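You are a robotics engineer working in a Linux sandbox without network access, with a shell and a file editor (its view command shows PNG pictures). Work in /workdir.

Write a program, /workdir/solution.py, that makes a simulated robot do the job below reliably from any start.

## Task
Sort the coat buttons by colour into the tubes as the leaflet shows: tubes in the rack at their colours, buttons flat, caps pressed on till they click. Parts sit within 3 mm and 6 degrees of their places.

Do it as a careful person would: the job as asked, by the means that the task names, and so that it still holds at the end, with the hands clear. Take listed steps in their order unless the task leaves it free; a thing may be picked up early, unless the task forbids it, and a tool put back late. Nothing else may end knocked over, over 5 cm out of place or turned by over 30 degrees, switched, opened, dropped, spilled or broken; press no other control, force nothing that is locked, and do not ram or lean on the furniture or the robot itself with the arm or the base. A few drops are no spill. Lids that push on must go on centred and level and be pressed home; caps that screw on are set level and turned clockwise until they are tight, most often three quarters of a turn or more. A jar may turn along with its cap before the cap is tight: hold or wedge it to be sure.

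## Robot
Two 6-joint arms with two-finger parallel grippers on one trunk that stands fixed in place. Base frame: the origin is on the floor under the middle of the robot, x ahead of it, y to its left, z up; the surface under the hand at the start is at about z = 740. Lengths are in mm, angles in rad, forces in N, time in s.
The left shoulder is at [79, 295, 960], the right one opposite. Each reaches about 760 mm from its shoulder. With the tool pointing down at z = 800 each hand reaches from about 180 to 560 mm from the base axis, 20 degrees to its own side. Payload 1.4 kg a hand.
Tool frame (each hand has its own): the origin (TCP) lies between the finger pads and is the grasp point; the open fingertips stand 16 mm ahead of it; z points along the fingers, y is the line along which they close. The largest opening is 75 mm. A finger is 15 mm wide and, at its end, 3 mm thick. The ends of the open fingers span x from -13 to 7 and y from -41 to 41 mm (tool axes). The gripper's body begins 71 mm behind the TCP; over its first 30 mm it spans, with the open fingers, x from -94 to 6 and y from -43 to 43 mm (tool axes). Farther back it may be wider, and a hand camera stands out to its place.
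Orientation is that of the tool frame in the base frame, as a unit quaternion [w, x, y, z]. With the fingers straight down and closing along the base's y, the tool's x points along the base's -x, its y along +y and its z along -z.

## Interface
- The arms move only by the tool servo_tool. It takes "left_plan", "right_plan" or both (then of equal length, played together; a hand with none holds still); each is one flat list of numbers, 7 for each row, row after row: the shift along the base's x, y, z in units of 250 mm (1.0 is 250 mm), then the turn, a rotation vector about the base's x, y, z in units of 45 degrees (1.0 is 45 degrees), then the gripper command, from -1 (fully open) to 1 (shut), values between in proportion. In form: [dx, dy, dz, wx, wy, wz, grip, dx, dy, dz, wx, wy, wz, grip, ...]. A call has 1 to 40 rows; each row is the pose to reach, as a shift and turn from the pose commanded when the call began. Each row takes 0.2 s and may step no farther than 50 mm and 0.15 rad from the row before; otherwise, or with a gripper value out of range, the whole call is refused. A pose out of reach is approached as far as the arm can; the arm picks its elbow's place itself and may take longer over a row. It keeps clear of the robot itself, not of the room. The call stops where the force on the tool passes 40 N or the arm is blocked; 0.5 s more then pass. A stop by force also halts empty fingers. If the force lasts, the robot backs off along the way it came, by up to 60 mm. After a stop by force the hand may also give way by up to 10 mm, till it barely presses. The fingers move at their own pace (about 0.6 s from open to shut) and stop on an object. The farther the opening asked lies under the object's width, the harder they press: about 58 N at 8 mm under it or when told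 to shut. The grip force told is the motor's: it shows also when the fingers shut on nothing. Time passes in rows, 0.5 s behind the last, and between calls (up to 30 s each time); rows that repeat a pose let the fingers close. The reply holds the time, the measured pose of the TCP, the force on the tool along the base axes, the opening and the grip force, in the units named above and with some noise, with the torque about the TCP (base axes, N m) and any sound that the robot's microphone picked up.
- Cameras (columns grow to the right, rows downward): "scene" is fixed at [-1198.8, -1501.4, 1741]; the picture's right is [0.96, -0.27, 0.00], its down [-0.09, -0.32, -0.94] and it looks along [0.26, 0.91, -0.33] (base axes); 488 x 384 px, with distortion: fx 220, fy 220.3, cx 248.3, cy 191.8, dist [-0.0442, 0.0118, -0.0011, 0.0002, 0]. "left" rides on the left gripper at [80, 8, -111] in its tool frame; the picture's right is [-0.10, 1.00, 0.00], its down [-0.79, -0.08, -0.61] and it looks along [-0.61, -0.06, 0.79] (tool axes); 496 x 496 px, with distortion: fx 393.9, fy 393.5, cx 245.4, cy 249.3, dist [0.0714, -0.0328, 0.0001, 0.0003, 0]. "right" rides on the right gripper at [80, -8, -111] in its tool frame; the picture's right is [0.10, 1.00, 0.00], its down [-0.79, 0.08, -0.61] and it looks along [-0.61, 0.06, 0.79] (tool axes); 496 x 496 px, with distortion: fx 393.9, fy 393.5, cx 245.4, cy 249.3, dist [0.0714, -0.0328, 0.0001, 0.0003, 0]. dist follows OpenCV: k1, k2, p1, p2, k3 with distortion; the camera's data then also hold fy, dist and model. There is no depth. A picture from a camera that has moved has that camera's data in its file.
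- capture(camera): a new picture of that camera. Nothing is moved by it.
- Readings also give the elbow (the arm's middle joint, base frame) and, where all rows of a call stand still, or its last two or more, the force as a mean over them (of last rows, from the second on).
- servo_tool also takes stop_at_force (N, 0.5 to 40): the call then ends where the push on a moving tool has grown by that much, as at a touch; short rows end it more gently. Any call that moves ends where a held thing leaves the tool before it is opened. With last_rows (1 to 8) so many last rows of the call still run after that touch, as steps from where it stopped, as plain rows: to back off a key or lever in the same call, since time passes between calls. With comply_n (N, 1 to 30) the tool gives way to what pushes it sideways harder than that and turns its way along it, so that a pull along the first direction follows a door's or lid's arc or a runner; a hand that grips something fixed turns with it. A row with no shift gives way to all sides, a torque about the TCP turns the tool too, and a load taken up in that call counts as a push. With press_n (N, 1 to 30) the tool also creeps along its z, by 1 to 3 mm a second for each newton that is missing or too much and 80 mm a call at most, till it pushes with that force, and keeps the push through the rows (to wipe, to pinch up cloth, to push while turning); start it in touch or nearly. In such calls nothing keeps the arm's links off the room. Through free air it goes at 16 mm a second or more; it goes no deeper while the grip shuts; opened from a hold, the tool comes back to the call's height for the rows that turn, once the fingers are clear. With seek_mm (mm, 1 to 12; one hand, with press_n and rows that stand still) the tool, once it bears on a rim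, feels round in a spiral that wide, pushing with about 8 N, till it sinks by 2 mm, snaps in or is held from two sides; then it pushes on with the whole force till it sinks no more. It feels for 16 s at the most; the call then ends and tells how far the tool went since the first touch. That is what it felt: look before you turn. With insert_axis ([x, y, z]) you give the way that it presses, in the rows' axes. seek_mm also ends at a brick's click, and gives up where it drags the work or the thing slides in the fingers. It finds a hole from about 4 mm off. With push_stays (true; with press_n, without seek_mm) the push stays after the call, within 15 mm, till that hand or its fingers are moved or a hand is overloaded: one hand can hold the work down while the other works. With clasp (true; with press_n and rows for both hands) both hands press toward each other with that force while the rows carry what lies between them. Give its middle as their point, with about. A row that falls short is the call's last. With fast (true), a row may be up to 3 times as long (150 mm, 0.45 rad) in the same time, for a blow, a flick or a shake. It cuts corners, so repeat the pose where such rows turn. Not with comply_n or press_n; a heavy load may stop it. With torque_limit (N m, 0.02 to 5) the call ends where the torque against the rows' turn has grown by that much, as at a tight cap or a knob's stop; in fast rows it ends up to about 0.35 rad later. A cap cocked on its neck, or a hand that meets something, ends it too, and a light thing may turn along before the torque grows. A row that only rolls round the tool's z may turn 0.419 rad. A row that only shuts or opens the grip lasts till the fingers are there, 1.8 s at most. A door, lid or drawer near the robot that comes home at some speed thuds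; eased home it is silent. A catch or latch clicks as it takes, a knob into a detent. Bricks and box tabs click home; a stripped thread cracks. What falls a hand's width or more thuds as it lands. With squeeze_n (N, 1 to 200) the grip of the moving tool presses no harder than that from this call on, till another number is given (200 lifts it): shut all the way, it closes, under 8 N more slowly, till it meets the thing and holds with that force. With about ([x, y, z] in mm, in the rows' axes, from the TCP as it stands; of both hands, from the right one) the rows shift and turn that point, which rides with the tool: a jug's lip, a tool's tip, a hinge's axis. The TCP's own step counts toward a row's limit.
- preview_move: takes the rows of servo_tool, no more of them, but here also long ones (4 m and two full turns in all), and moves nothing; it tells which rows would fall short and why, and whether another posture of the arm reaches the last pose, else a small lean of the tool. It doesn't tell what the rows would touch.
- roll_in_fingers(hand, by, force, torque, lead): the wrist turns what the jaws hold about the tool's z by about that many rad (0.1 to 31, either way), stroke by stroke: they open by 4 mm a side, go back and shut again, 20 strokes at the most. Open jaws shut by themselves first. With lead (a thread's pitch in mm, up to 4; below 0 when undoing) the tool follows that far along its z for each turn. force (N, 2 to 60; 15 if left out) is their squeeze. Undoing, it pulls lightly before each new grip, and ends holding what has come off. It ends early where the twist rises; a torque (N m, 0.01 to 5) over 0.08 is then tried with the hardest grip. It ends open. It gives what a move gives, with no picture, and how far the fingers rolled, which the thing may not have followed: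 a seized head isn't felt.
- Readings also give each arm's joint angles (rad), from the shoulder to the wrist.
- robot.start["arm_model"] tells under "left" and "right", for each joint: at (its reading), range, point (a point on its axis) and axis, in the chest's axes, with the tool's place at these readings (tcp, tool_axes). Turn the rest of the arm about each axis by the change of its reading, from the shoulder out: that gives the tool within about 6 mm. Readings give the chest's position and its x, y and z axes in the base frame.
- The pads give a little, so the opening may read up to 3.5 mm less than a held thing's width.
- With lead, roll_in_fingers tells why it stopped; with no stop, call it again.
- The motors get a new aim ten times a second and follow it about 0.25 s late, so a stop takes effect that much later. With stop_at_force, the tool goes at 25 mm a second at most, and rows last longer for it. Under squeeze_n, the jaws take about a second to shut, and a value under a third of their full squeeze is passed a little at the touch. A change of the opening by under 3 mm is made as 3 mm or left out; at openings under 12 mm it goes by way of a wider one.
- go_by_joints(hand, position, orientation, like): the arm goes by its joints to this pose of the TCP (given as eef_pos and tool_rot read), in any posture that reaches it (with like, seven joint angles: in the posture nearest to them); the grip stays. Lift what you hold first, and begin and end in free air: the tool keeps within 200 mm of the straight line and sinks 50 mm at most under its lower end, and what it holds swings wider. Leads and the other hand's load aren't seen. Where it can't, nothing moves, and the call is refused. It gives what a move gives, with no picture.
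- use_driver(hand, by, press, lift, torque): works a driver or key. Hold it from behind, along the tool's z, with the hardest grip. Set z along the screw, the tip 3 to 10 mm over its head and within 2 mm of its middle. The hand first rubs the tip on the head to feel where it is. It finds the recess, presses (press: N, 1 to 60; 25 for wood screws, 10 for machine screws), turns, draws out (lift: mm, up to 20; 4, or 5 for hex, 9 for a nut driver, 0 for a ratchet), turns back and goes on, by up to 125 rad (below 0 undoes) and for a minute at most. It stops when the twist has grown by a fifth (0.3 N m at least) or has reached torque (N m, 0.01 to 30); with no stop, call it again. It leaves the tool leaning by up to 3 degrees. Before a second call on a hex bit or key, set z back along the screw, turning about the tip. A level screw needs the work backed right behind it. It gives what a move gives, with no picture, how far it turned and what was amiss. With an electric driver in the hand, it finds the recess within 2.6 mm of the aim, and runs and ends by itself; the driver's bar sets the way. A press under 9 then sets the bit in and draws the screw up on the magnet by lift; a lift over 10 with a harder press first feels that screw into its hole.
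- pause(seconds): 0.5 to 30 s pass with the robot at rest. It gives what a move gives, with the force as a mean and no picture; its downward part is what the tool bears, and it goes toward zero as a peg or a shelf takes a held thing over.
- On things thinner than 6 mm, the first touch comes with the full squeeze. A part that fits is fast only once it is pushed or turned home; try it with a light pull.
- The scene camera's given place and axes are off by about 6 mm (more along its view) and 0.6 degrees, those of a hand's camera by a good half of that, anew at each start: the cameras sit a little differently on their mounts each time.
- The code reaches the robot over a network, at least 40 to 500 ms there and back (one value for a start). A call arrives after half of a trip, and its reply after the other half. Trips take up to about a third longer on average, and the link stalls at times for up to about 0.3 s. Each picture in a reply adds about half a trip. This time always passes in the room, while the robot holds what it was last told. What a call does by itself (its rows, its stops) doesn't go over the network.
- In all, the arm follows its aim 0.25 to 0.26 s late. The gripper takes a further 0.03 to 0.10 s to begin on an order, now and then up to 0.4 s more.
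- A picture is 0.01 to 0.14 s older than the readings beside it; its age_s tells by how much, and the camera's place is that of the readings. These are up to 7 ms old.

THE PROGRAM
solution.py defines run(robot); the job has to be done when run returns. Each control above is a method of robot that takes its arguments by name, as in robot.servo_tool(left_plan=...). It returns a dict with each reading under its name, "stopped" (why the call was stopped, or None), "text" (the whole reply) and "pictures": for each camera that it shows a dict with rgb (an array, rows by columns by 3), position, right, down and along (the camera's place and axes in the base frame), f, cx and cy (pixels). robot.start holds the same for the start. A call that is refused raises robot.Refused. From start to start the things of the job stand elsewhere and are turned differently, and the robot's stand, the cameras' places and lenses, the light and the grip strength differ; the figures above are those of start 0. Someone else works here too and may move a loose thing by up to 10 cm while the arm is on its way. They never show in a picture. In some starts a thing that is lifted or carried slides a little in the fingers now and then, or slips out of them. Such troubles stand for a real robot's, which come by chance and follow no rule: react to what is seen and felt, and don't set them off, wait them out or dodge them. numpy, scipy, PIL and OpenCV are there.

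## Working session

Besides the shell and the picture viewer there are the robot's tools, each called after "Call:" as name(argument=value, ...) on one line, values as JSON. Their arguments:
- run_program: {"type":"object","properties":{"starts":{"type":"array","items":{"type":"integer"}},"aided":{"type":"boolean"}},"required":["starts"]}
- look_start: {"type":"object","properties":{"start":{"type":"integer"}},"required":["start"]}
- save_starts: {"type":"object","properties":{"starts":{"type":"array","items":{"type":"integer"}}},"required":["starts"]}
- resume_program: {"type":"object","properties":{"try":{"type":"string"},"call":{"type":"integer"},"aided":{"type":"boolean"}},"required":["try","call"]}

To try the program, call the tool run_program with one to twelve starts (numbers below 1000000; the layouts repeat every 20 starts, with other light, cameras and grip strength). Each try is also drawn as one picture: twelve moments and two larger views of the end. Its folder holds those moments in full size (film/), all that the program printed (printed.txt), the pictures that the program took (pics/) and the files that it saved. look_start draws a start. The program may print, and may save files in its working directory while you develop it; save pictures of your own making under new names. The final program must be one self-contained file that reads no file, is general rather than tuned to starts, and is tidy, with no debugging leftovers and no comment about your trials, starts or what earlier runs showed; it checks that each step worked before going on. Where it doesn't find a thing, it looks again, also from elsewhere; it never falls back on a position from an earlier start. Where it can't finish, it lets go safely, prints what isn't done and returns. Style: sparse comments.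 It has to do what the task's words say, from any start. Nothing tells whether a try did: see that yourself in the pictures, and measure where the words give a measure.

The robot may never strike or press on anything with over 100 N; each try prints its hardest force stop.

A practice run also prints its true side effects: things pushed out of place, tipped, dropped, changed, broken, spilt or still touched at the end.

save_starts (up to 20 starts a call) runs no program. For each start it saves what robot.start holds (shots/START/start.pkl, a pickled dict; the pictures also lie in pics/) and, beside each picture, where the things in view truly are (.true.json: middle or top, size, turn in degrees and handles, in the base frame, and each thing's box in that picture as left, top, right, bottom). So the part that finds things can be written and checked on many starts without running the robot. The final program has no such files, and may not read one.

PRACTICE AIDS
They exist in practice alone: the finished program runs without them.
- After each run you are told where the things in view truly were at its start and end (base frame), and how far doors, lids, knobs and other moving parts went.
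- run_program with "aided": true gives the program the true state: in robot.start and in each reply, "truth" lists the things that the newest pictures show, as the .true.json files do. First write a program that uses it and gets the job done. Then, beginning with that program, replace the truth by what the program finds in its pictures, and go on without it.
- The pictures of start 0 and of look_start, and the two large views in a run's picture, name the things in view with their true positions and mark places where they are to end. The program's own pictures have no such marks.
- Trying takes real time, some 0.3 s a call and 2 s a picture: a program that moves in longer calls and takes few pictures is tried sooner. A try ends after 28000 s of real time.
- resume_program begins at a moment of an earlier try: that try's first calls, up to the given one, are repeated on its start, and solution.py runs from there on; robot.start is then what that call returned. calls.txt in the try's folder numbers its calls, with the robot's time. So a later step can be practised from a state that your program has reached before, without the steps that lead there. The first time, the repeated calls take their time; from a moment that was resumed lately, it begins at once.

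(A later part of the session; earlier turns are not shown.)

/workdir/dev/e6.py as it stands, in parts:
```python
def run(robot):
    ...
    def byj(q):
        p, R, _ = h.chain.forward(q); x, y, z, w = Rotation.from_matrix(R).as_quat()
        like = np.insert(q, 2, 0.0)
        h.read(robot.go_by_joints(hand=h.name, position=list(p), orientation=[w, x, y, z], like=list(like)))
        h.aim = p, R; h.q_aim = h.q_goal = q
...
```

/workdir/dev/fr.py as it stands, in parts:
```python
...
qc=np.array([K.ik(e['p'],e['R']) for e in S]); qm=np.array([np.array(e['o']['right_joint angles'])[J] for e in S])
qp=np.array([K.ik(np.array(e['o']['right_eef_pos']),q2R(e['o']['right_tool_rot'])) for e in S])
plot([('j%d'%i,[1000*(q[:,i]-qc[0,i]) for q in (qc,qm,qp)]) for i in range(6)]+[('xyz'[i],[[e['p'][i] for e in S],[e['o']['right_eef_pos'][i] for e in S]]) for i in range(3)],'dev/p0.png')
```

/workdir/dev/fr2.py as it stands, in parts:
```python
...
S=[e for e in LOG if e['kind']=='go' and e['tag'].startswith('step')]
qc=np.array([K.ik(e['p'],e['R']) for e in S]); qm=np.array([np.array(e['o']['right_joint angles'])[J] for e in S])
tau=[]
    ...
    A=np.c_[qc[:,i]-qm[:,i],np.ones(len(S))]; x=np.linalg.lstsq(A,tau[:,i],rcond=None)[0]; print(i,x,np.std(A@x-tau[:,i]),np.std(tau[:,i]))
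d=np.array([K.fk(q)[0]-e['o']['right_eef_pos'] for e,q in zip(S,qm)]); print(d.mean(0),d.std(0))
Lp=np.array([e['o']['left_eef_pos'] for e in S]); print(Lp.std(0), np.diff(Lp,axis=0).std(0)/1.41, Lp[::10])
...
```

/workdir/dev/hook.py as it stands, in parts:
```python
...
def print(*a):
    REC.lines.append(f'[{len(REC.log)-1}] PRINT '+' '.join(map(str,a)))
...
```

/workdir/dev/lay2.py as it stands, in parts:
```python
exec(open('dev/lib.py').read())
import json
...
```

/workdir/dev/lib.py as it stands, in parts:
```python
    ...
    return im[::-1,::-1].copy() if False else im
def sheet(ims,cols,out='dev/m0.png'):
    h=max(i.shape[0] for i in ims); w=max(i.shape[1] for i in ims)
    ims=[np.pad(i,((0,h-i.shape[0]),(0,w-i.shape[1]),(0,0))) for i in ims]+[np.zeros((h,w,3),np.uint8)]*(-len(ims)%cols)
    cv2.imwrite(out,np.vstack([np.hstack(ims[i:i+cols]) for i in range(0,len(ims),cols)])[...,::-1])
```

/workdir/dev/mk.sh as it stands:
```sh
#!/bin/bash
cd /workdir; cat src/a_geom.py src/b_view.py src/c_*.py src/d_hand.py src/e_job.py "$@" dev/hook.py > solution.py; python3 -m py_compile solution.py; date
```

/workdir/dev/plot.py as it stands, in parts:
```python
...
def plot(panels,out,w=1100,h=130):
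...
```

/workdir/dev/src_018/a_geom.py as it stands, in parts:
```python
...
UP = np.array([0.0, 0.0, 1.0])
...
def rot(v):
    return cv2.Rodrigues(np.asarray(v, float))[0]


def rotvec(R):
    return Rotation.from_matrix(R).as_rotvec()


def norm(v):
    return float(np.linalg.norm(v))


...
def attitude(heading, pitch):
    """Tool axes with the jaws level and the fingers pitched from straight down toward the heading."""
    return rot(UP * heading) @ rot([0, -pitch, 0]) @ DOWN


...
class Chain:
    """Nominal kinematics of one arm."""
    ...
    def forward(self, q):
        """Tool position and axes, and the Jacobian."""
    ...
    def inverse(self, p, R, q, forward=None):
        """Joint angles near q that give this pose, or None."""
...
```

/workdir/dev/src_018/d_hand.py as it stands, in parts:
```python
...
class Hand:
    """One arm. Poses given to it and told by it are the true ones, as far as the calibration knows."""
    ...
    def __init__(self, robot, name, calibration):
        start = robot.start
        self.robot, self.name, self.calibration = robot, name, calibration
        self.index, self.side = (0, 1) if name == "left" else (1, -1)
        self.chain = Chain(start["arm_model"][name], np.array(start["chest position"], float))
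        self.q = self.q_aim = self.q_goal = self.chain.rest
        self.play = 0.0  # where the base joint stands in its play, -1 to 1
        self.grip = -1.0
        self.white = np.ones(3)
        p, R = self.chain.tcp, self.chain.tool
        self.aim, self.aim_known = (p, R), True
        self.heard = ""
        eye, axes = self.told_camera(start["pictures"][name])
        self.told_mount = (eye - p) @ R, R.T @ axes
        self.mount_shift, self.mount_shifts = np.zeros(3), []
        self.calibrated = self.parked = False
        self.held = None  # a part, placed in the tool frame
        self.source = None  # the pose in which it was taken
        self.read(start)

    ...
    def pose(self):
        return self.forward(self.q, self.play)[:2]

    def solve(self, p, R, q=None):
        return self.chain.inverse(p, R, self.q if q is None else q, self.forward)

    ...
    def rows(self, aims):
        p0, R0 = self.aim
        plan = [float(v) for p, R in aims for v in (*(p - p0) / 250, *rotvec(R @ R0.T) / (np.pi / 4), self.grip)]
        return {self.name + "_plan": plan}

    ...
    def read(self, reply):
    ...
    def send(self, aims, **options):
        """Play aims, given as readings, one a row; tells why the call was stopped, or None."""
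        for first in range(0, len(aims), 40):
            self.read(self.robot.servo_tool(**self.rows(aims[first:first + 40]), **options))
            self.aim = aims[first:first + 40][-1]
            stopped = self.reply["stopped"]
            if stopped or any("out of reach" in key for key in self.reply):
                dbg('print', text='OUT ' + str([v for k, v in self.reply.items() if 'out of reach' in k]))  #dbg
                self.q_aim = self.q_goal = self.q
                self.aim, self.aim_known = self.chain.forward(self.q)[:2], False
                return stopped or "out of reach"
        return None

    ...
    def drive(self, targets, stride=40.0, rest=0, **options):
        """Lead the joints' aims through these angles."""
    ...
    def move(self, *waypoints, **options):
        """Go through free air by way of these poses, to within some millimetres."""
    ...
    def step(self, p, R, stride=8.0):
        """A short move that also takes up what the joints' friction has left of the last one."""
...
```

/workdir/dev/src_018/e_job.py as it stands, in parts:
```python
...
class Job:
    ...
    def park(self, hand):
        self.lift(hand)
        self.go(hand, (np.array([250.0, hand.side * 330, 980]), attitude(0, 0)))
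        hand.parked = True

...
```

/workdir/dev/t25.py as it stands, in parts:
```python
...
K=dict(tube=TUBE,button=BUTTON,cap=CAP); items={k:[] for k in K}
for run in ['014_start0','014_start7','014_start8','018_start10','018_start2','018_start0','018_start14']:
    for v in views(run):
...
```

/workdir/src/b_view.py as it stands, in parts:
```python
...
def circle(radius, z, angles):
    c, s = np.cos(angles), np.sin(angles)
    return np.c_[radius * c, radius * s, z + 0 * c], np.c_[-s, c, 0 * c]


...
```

```bash
cd /workdir && cat > dev/t28.py <<'E'
exec(open('dev/lib.py').read())
import matplotlib; matplotlib.use('Agg'); import matplotlib.pyplot as plt
L=pickle.load(open('runs/019_start10/log.pkl','rb'))[0]; st=L[0][2]; ch=Chain(st['arm_model']['right'],np.array(st['chest position'],float))
aim=(ch.tcp,ch.tool); rows=[]
for i,(n,kw,o) in enumerate(L):
    if n=='servo_tool' and 'right_plan' in kw:
        r=np.array(kw['right_plan']).reshape(-1,7)[-1]; aim=(aim[0]+r[:3]*250,rot(r[3:6]*np.pi/4)@aim[1])
    elif n=='go_by_joints':
        w,x,y,z=kw['orientation']; aim=(np.array(kw['position']),Rotation.from_quat([x,y,z,w]).as_matrix())
    else: continue
    jr=np.array(o['right_joint angles'])[Chain.JOINTS]; w,x,y,z=o['right_tool_rot']
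    rows.append((ch.inverse(*aim,jr),jr,ch.inverse(np.array(o['right_eef_pos']),Rotation.from_quat([x,y,z,w]).as_matrix(),jr)))
A=np.array(rows)[1:-1]*1e3; fig,ax=plt.subplots(4,1,figsize=(16,11))
for j in (1,2,3):
    ax[j-1].plot(A[:,0,j],'r.-'); ax[j-1].plot(A[:,1,j],'b.-'); ax[j-1].grid()
    ax[3].plot(A[:,2,j]-A[:,1,j],'.-')
plt.tight_layout(); plt.savefig('dev/m0.png',dpi=90)
E
python3 dev/t28.py
```

```text
Traceback (most recent call last):
  File "/workdir/dev/t28.py", line 2, in <module>
    import matplotlib; matplotlib.use('Agg'); import matplotlib.pyplot as plt
    ^^^^^^^^^^^^^^^^^
ModuleNotFoundError: No module named 'matplotlib'
```

View /workdir/dev/m0.png

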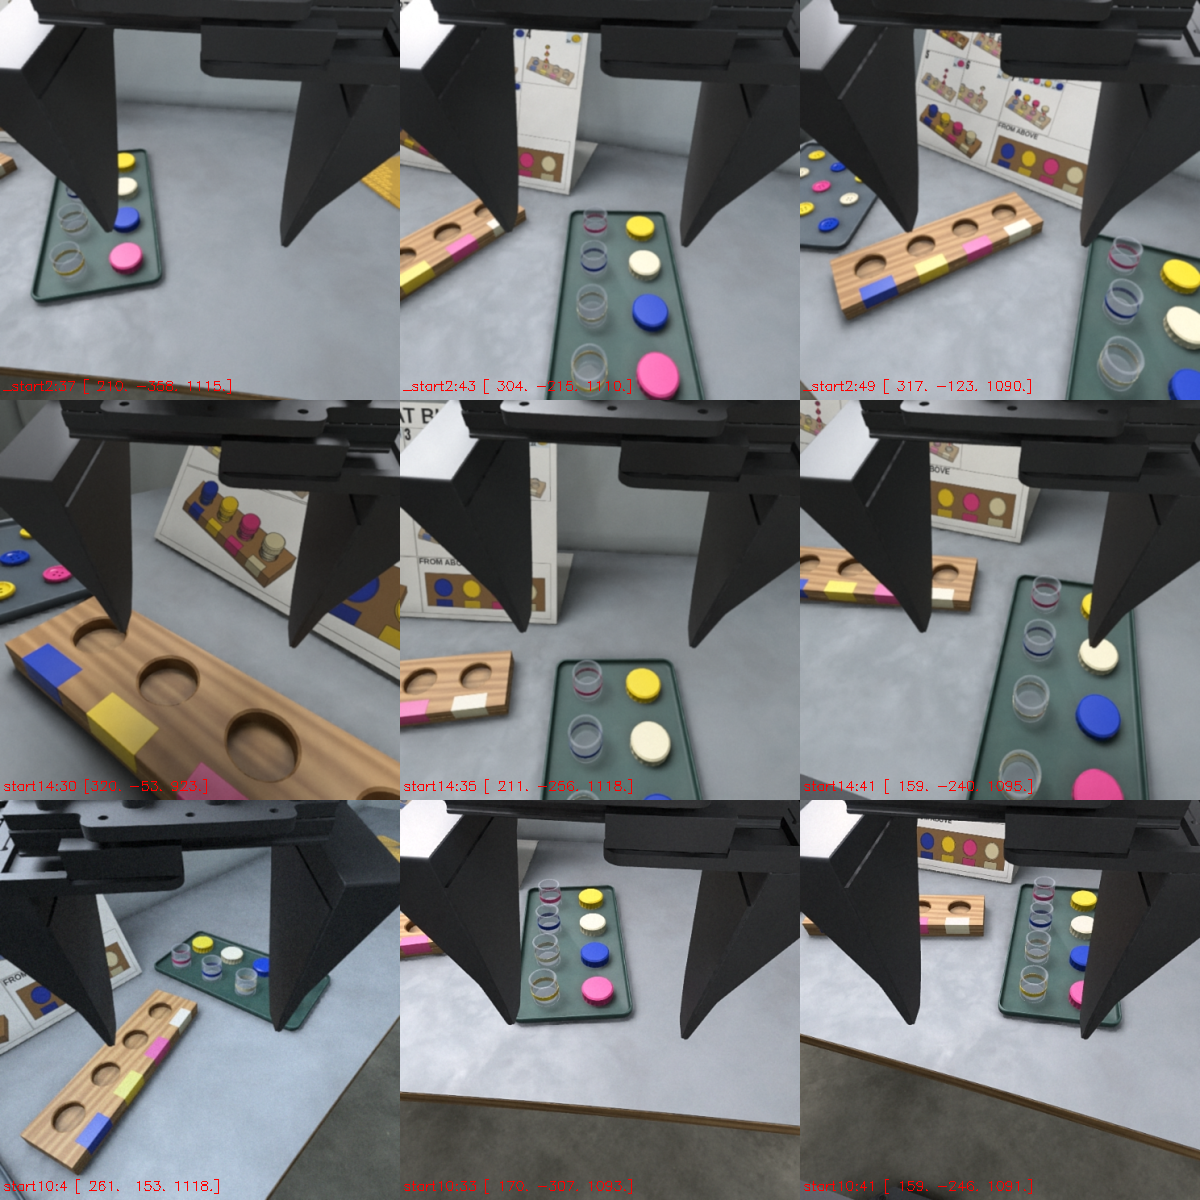

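```bash
cd /workdir && cat >> dev/lib.py <<'E'
def plots(groups,W=1500,H=230,out='dev/m0.png'):
    ims=[]
    for g in groups:
        im=np.full((H,W,3),255,np.uint8); lo,hi=min(np.min(a) for a in g),max(np.max(a) for a in g)
        for a,c in zip(g,[(255,0,0),(0,0,255),(0,150,0),(0,0,0)]):
            P=np.c_[np.linspace(40,W-5,len(a)),H-8-(np.array(a)-lo)/(hi-lo+1e-9)*(H-16)].astype(np.int32); cv2.polylines(im,[P],False,c,1,cv2.LINE_AA)
            for q in P: cv2.circle(im,tuple(map(int,q)),2,c,-1)
        cv2.putText(im,'%.0f'%hi,(0,14),0,.45,(0,0,0)); cv2.putText(im,'%.0f'%lo,(0,H-4),0,.45,(0,0,0)); ims.append(im)
    sheet(ims,1,out)
E
sed -i '/matplotlib/d;/^for j in (1,2,3)/,$d;s/; fig,ax=.*//' dev/t28.py; echo "plots([[A[46:,0,j],A[46:,1,j]] for j in (1,2,3)]+[[A[:,2,j]-A[:,1,j] for j in (1,2,3)]])" >> dev/t28.py; python3 dev/t28.py
```

```text
(no output)
```

View /workdir/dev/m0.png

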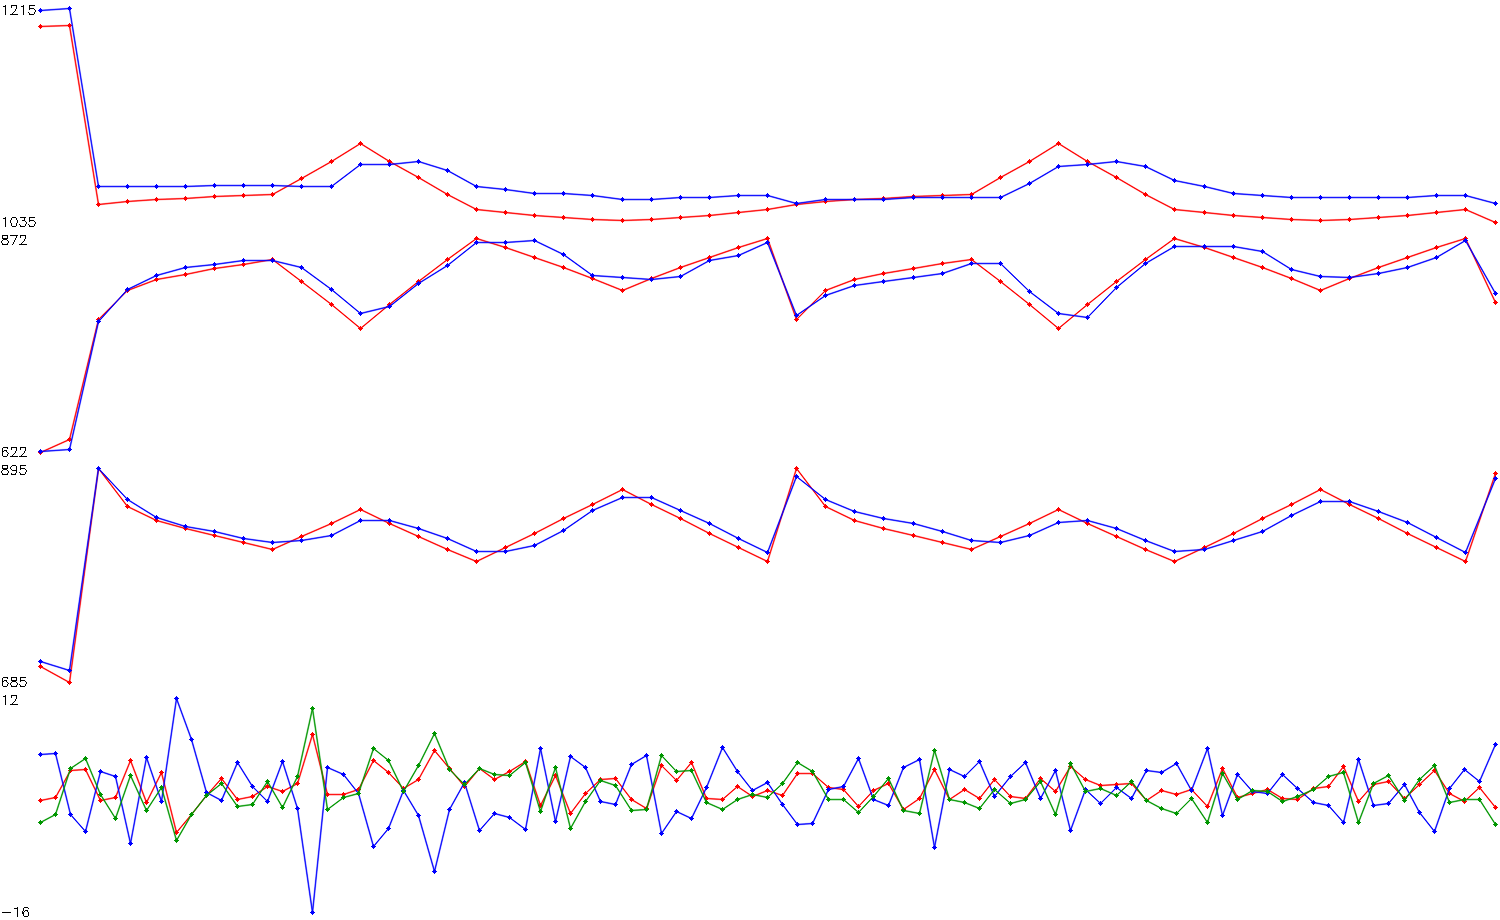

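```bash
cd /workdir && cat > dev/jl.py <<'E'
exec(open('/workdir/dev/lib.py').read())
def joints(run,hand):
    L=pickle.load(open(f'runs/{run}/log.pkl','rb'))[0]; st=L[0][2]; ch=Chain(st['arm_model'][hand],np.array(st['chest position'],float))
    aim=(ch.tcp,ch.tool); out=[]; ok=True
    for i,(n,kw,o) in enumerate(L):
        if n=='servo_tool' and hand+'_plan' in kw:
            rows=np.array(kw[hand+'_plan']).reshape(-1,7); r=rows[-1]; aim=(aim[0]+r[:3]*250,rot(r[3:6]*np.pi/4)@aim[1])
        elif n=='go_by_joints' and kw['hand']==hand:
            w,x,y,z=kw['orientation']; aim=(np.array(kw['position']),Rotation.from_quat([x,y,z,w]).as_matrix()); ok=True; rows=[0]
        else: continue
        jr=np.array(o[hand+'_joint angles'])[Chain.JOINTS]; w,x,y,z=o[hand+'_tool_rot']; p=np.array(o[hand+'_eef_pos'])
        if o['stopped'] or any('out of reach' in k for k in o): ok=False; aim=(p,Rotation.from_quat([x,y,z,w]).as_matrix())
        qa=ch.inverse(*aim,jr)
        out.append(dict(i=i,rows=len(rows),q=jr,qa=qa,ok=ok and qa is not None,p=p,o=o,J=ch.forward(jr)[2]))
    return out
E
cat > dev/t29.py <<'E'
exec(open('dev/jl.py').read())
data={}
for run in ['014_start0','014_start7','014_start8','018_start10','018_start2','018_start14']:
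    for hand in ('left','right'):
        O=joints(run,hand); data[run,hand]=O
pickle.dump({k:[{a:b for a,b in d.items() if a!='o'} for d in O] for k,O in data.items()},open('dev/jl.pkl','wb'))
E
python3 dev/t29.py; cat > dev/t30.py <<'E'
exec(open('dev/lib.py').read())
D=pickle.load(open('dev/jl.pkl','rb')); ims=[]
for key in [('014_start0','left'),('014_start7','left'),('018_start10','right'),('018_start2','right')]:
    O=D[key]
    for j in range(6):
        im=np.full((240,260,3),255,np.uint8)
        for y in range(-30,31,10): cv2.line(im,(0,int(120-y*3.6)),(260,int(120-y*3.6)),(200,200,200) if y else (0,0,0))
        for a,b in zip(O,O[1:]):
            dq=(b['q']-a['q'])[j]*1e3
            if b['ok'] and abs(dq)>3 and b['p'][2]>808:
                x=abs(b['J'][2,j]) if j in (1,2,3) else abs(b['J'][2,1]); lag=(b['qa']-b['q'])[j]*1e3
                cv2.circle(im,(int(x/[650,650,480,200,650,650][j]*260),int(120-lag*3.6)),2,((255,0,0) if abs(dq)<40 else (255,170,0)) if dq>0 else ((0,0,255) if abs(dq)<40 else (0,200,255)),-1)
        cv2.putText(im,f'{key[0][4:]} {key[1][0]} j{j}',(3,12),0,.4,(0,0,0)); im[:,-1]=0; im[-1]=0; ims.append(im)
sheet(ims,6)
E
python3 dev/t30.py
```

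```text
(no output)
```

View /workdir/dev/m0.png

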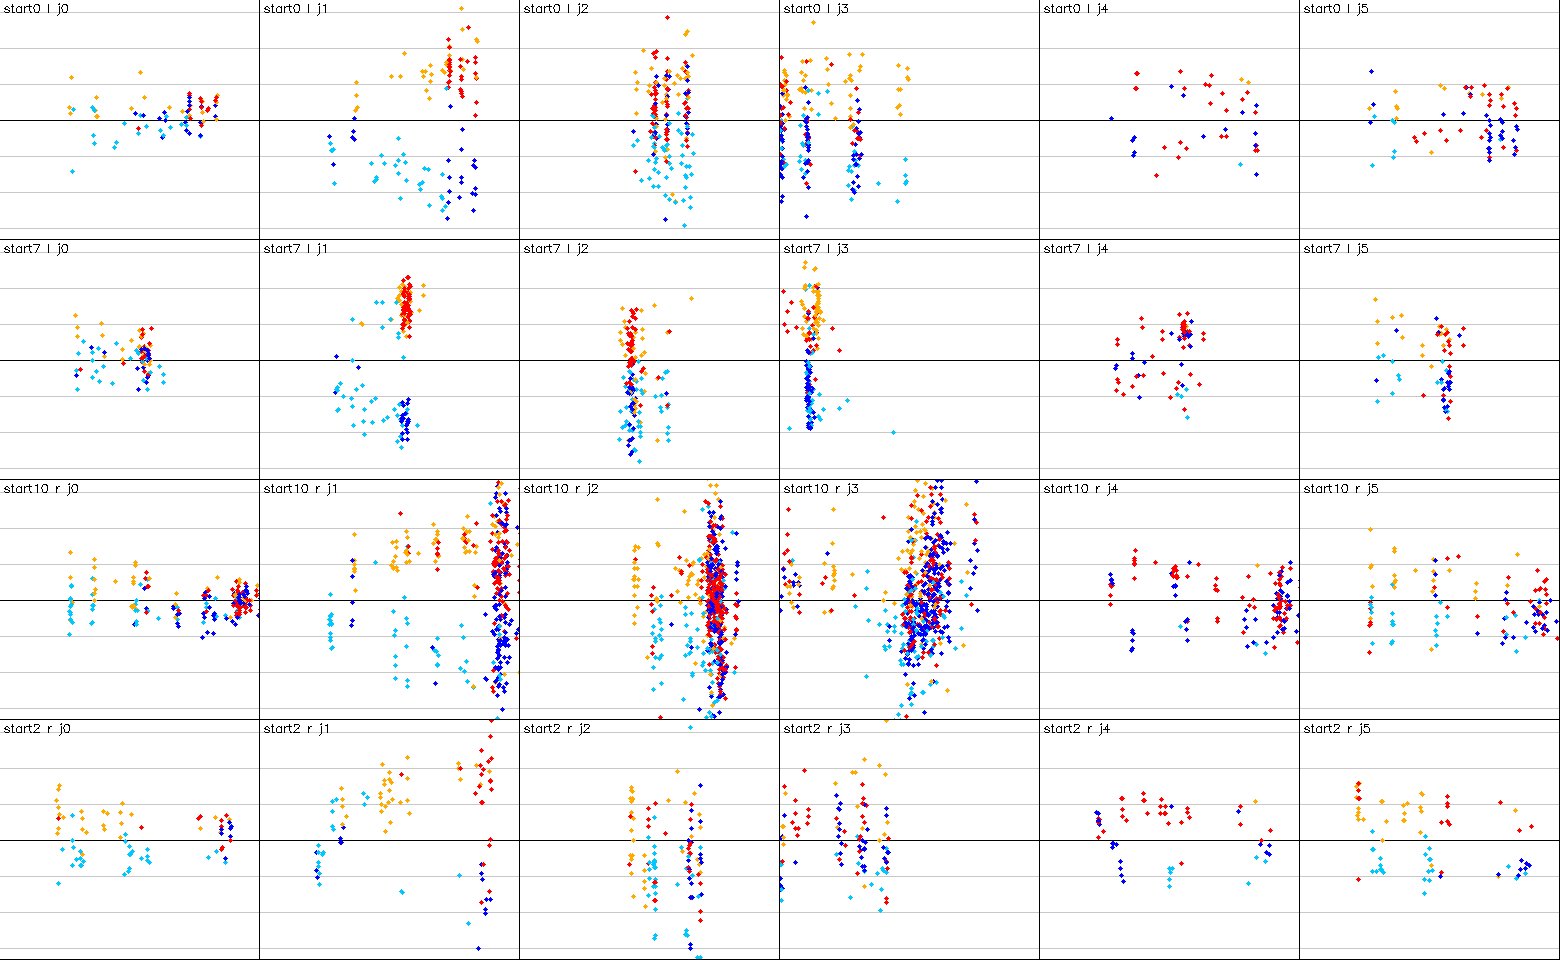

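```bash
cd /workdir && cat > dev/e7.py <<'E'

import itertools
def band(h, J):
    return np.array([2.5, 3 + 0.027 * abs(J[2, 1]), 8.5, 8.5, 6, 6]) / 1000
_read = Hand.read
def drive2(h, q, stride):
    a0, j0 = h.q_aim, h.joints
    r = h.drive([q], stride)
    return r
def track(h):
    moved, led = h.joints - h.j_last, h.q_aim - h.a_last
    h.u = np.clip(h.u + (led - moved) / band(h, h.chain.forward(h.q)[2]), -1, 1)
    h.u = np.where((np.abs(moved) > 0.0035) & (moved * led > 0), np.sign(moved), h.u)
    h.j_last, h.a_last = h.joints, h.q_aim
SUBSETS = [np.array((1, *s, 1, 1), bool) for s in itertools.product((1, 0), repeat=3)]
def step_c(h, p, R, stride=8.0, share=0.7, subsets=SUBSETS, W=np.array([1, 1, 0.7, 25, 25, 25])):
    track(h)
    q = h.solve(p, R, h.q_goal); h.q_goal = q
    p1, R1, J0 = h.forward(h.q, h.play)
    J, miss = J0 * W[:, None], np.r_[p - p1, rotvec(R @ R1.T)] * W
    levers = np.linalg.norm(J, axis=0); half = band(h, J0)
    best = None
    for s in subsets:
        change = np.zeros(6); A = J[:, s]
        change[s] = np.linalg.solve(A.T @ A + 100 * np.eye(s.sum()), A.T @ miss)
        slack = np.maximum(0, share - np.sign(change) * h.u) * half
        cost = norm(miss - J @ change) ** 2 + norm(s * levers * (0.001 + 0.25 * slack + 0.05 * np.abs(change))) ** 2
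        if best is None or cost < best[0]:
            best = cost, change + np.sign(change) * slack * np.minimum(1, levers * np.abs(change) / 0.6)
    return h.drive([h.q_aim + best[1]], stride)

def run(robot):
    job = Job(robot); h = job.right
    job.park(job.left); job.park(h)
    h.u, h.j_last, h.a_last = np.zeros(6), h.joints, h.q_aim
    rng = np.random.default_rng(0); old = Hand.step
    variants = dict(A=lambda p, R, stride=8.0: old(h, p, R, stride), B=lambda p, R, stride=8.0: step_c(h, p, R, stride, subsets=SUBSETS[:1]), C=lambda p, R, stride=8.0: step_c(h, p, R, stride))
    for r, pitch in ((400, 0.0), (520, 0.34), (570, 0.5), (610, 0.6)):
        for name, f in variants.items():
            h.step = f; res = []
            for rep in range(4):
                b = -0.1 * rep; R = attitude(b, pitch); H = rot(UP * b); p = np.array([79.0, -295, 0]) + H @ [r, 0, 825]
                h.move((p + H @ [-70, 20, 50], R), (p + UP * 45 + H @ [-6, 0, 0], R), rest=1); h.step(p + UP * 25, R, 20.0)
                n = 0; low = 99; q = p + np.r_[rng.normal(0, 2, 2), 0]
                for goal, within, height in ((q + UP * 6, 1.5, 2.5), (p + UP * 2.5, 0.7, 1.3)):
                    for _ in range(14):
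                        miss = h.pose()[0] - goal
                        if norm(miss[:2]) < within and abs(miss[2]) < height: break
                        h.step(goal + UP * max(0.45 * (miss[2] - 4), min(norm(miss[:2]) - 2 * within, 8), 0), R); n += 1; low = min(low, h.pose()[0][2] - p[2])
                path = [(h.pose()[0] - p) @ H]
                while path[-1][2] > -5 and len(path) < 12:
                    h.step(np.r_[p[:2], h.pose()[0][2] - 2], R); path.append((h.pose()[0] - p) @ H)
                P = np.array(path); lat = np.linalg.norm(P[:, :2], axis=1)
                res.append((n, low, len(P) - 1, np.interp(0.5, -P[:, 2], lat), lat.max(), np.degrees(norm(rotvec(h.pose()[1] @ R.T)))))
            res = np.array(res); print(r, name, 'steps', res[:, 0].astype(int), 'lowest', res[:, 1], 'down', res[:, 2].astype(int), 'at rim', res[:, 3], 'worst', res[:, 4], 'turn', res[:, 5])
    job.park(h)
E
dev/mk.sh dev/e7.py
```

```text
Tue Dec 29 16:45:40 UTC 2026
```

Call:
run_program(starts=[10,17], aided=true)

```text
start 10: the program crashed; ended at 748 s after 648 calls; force stops 0; side effects: none; picture: runs/020_start10/film.png
truly, at the start (base frame, mm): tube rack middle [539.0, 46.0, 752.0], turned -73.0 degrees; coat button middle [455.0, 370.0, 747.0], turned -32.0 degrees; coat button middle [546.0, 323.0, 747.0], turned -83.0 degrees; coat button middle [405.0, 257.0, 747.0], turned -83.0 degrees; yellow-banded tube middle [444.0, -205.0, 763.0], turned -81.0 degrees; coat button middle [431.0, 313.0, 747.0], turned -45.0 degrees; coat button middle [524.0, 263.0, 747.0], turned -4.0 degrees; coat button middle [401.0, 368.0, 747.0], turned -30.0 degrees; coat button middle [487.0, 319.0, 747.0], turned -40.0 degrees; coat button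 middle [577.0, 268.0, 747.0], turned -42.0 degrees; coat button middle [465.0, 257.0, 747.0], turned -86.0 degrees; tube cap middle [526.0, -264.0, 751.0], turned -81.0 degrees; tube cap middle [668.0, -243.0, 751.0], turned -81.0 degrees; tube cap middle [454.0, -275.0, 751.0], turned -81.0 degrees; tube cap middle [597.0, -253.0, 751.0], turned -81.0 degrees; coat button tray middle [489.0, 318.0, 746.0], turned -87.0 degrees
truly, at the end (base frame, mm): tube rack middle [539.0, 46.0, 752.0], turned -73.0 degrees; coat button middle [455.0, 370.0, 747.0], turned -32.0 degrees; coat button middle [546.0, 323.0, 747.0], turned -83.0 degrees; coat button middle [405.0, 257.0, 747.0], turned -83.0 degrees; coat button middle [431.0, 313.0, 747.0], turned -45.0 degrees; coat button middle [524.0, 263.0, 747.0], turned -4.0 degrees; coat button middle [401.0, 368.0, 747.0], turned -30.0 degrees; coat button middle [487.0, 319.0, 747.0], turned -40.0 degrees; coat button middle [577.0, 268.0, 747.0], turned -42.0 degrees; coat button middle [465.0, 257.0, 747.0], turned -86.0 degrees; tube tray middle [556.0, -224.0, 746.0], turned -81.0 degrees; coat button tray middle [489.0, 318.0, 746.0], turned -87.0 degrees
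Traceback (most recent call last):
  File "solution.py", line 1380, in run
    try: _run(REC)
         ~~~~^^^^^
  File "solution.py", line 1330, in run
    h.move((p + H @ [-70, 20, 50], R), (p + UP * 45 + H @ [-6, 0, 0], R), rest=1); h.step(p + UP * 25, R, 20.0)
    ~~~~~~^^^^^^^^^^^^^^^^^^^^^^^^^^^^^^^^^^^^^^^^^^^^^^^^^^^^^^^^^^^^^^^^^^^^^^^
  File "solution.py", line 677, in move
    raise Trouble("a pose is out of reach")
<run_path>.Trouble: a pose is out of reach

start 17: the program crashed; ended at 681 s after 630 calls; force stops 0; side effects: none; picture: runs/020_start17/film.png
truly, at the start (base frame, mm): tube rack middle [509.0, 59.0, 752.0], turned 107.0 degrees; coat button middle [406.0, 387.0, 747.0], turned -32.0 degrees; coat button middle [497.0, 339.0, 747.0], turned -83.0 degrees; coat button middle [356.0, 274.0, 747.0], turned -84.0 degrees; yellow-banded tube middle [429.0, -172.0, 763.0], turned -93.0 degrees; coat button middle [382.0, 330.0, 747.0], turned -45.0 degrees; coat button middle [475.0, 280.0, 747.0], turned -4.0 degrees; coat button middle [352.0, 385.0, 747.0], turned -30.0 degrees; coat button middle [438.0, 336.0, 747.0], turned -41.0 degrees; coat button middle [528.0, 285.0, 747.0], turned -42.0 degrees; cream-banded tube middle [501.0, -176.0, 763.0], turned -93.0 degrees; coat button middle [468.0, 393.0, 747.0], turned -65.0 degrees; coat button middle [416.0, 274.0, 747.0], turned -86.0 degrees; tube cap middle [642.0, -254.0, 751.0], turned -93.0 degrees; tube cap middle [426.0, -243.0, 751.0], turned -93.0 degrees; tube cap middle [570.0, -250.0, 751.0], turned -93.0 degrees
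truly, at the end (base frame, mm): tube rack middle [509.0, 59.0, 752.0], turned 107.0 degrees; coat button middle [406.0, 387.0, 747.0], turned -32.0 degrees; coat button middle [497.0, 339.0, 747.0], turned -83.0 degrees; coat button middle [356.0, 274.0, 747.0], turned -84.0 degrees; coat button middle [382.0, 330.0, 747.0], turned -45.0 degrees; coat button middle [475.0, 280.0, 747.0], turned -4.0 degrees; coat button middle [352.0, 385.0, 747.0], turned -30.0 degrees; coat button middle [438.0, 336.0, 747.0], turned -41.0 degrees; coat button middle [528.0, 285.0, 747.0], turned -42.0 degrees; coat button middle [468.0, 393.0, 747.0], turned -65.0 degrees; coat button middle [416.0, 274.0, 747.0], turned -86.0 degrees; tube cap middle [498.0, -246.0, 751.0], turned -93.0 degrees; tube cap middle [642.0, -254.0, 751.0], turned -93.0 degrees; tube cap middle [426.0, -243.0, 751.0], turned -93.0 degrees; tube cap middle [570.0, -250.0, 751.0], turned -93.0 degrees; tube tray middle [535.0, -213.0, 746.0], turned -93.0 degrees
Traceback (most recent call last):
  File "solution.py", line 1380, in run
    try: _run(REC)
         ~~~~^^^^^
  File "solution.py", line 1330, in run
    h.move((p + H @ [-70, 20, 50], R), (p + UP * 45 + H @ [-6, 0, 0], R), rest=1); h.step(p + UP * 25, R, 20.0)
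    ~~~~~~^^^^^^^^^^^^^^^^^^^^^^^^^^^^^^^^^^^^^^^^^^^^^^^^^^^^^^^^^^^^^^^^^^^^^^^
  File "solution.py", line 677, in move
    raise Trouble("a pose is out of reach")
<run_path>.Trouble: a pose is out of reach
```

```bash
cd /workdir; for s in 10 17; do sed -E 's/^\[[0-9]+\] PRINT //' runs/020_start$s/dbg.txt | tr -s ' ' | cut -c1-170; done
```

```text
400 A steps [5 3 8 8] lowest [3.2 2.8 1.7 1.0] down [6 4 4 6] at rim [1.1 0.6 0.9 0.7] worst [1.7 0.8 1.0 1.8] turn [0.0 0.4 0.4 0.5]
400 B steps [14 11 6 10] lowest [0.5 3.3 1.9 2.9] down [3 3 4 5] at rim [0.7 1.4 1.2 0.7] worst [2.0 1.9 2.1 1.7] turn [0.7 0.9 0.3 0.3]
400 C steps [ 9 8 8 13] lowest [ 0.1 2.2 -0.5 1.1] down [6 6 7 7] at rim [1.5 0.9 0.6 0.6] worst [1.6 2.7 1.3 1.2] turn [2.8 4.5 4.9 5.3]
520 A steps [ 9 9 14 11] lowest [ 0.3 -1.9 0.7 0.4] down [4 2 6 3] at rim [0.6 0.4 0.1 0.8] worst [3.3 1.1 0.8 1.1] turn [0.1 0.2 0.2 0.4]
520 B steps [19 6 10 17] lowest [-1.4 2.7 -3.4 -0.1] down [7 5 6 7] at rim [3.8 1.0 2.1 1.0] worst [5.6 2.1 3.6 2.7] turn [0.5 0.8 0.1 0.2]
520 C steps [ 9 6 13 18] lowest [-0.4 -1.4 -4.4 -7.5] down [4 6 9 5] at rim [1.1 0.2 0.6 0.9] worst [1.3 1.5 1.6 0.9] turn [2.8 1.9 3.6 5.4]
570 A steps [12 15 6 11] lowest [-3.7 -1.5 -1.4 -3.8] down [3 3 4 3] at rim [0.6 0.8 1.3 0.7] worst [1.0 0.9 1.9 1.6] turn [0.4 0.8 0.1 0.3]
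570 B steps [12 14 15 21] lowest [-2.3 -1.2 -4.2 -6.6] down [2 5 6 3] at rim [0.6 5.4 1.0 1.0] worst [1.6 5.7 7.6 1.0] turn [0.6 1.1 1.1 0.4]
570 C steps [ 4 19 12 17] lowest [ 0.6 -10.4 -0.4 -0.4] down [7 0 7 4] at rim [1.2 0.7 0.4 0.3] worst [1.4 0.7 1.1 1.2] turn [1.3 3.5 3.5 1.9]
400 A steps [4 3 4 5] lowest [2.4 2.2 1.0 1.9] down [3 5 6 6] at rim [1.1 0.5 1.8 0.6] worst [1.4 1.3 2.3 1.1] turn [0.4 0.3 0.1 0.6]
400 B steps [ 7 5 10 10] lowest [1.3 1.3 2.0 0.7] down [6 4 4 5] at rim [0.8 1.9 1.6 0.9] worst [1.5 2.0 1.7 3.3] turn [0.3 0.3 0.3 0.7]
400 C steps [14 12 10 5] lowest [ 1.6 -1.0 1.4 1.3] down [5 3 5 4] at rim [1.7 2.1 1.2 0.5] worst [2.0 2.5 1.4 1.4] turn [3.2 2.0 1.6 1.6]
520 A steps [ 7 14 6 13] lowest [-8.3 -0.5 0.9 -1.1] down [4 6 4 6] at rim [1.1 0.3 0.8 0.3] worst [1.3 0.6 1.9 1.5] turn [0.1 0.2 0.3 0.1]
520 B steps [10 4 16 16] lowest [-0.7 1.3 -1.0 -1.9] down [4 6 6 8] at rim [1.6 0.6 0.6 0.6] worst [3.6 1.4 1.3 1.6] turn [0.9 0.8 0.5 0.5]
520 C steps [11 7 10 16] lowest [-0.1 -1.3 -2.3 -1.0] down [6 8 5 7] at rim [0.7 0.3 2.2 0.8] worst [1.2 1.8 3.7 2.0] turn [2.5 1.4 3.5 4.8]
570 A steps [20 17 6 9] lowest [-3.8 -3.9 1.6 0.8] down [3 3 2 2] at rim [0.9 0.9 0.9 1.3] worst [1.8 1.8 2.1 1.5] turn [0.4 0.8 0.4 0.5]
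570 B steps [17 18 28 9] lowest [-6.0 -7.6 -3.6 -1.8] down [6 3 4 5] at rim [5.9 2.8 0.4 0.5] worst [6.9 5.2 1.3 1.6] turn [1.2 1.4 0.3 0.5]
570 C steps [ 3 13 17 7] lowest [ 2.2 -1.1 -5.2 -0.7] down [3 6 5 5] at rim [2.1 0.7 1.7 0.2] worst [2.2 1.0 1.9 0.7] turn [1.4 2.7 3.1 2.1]
```

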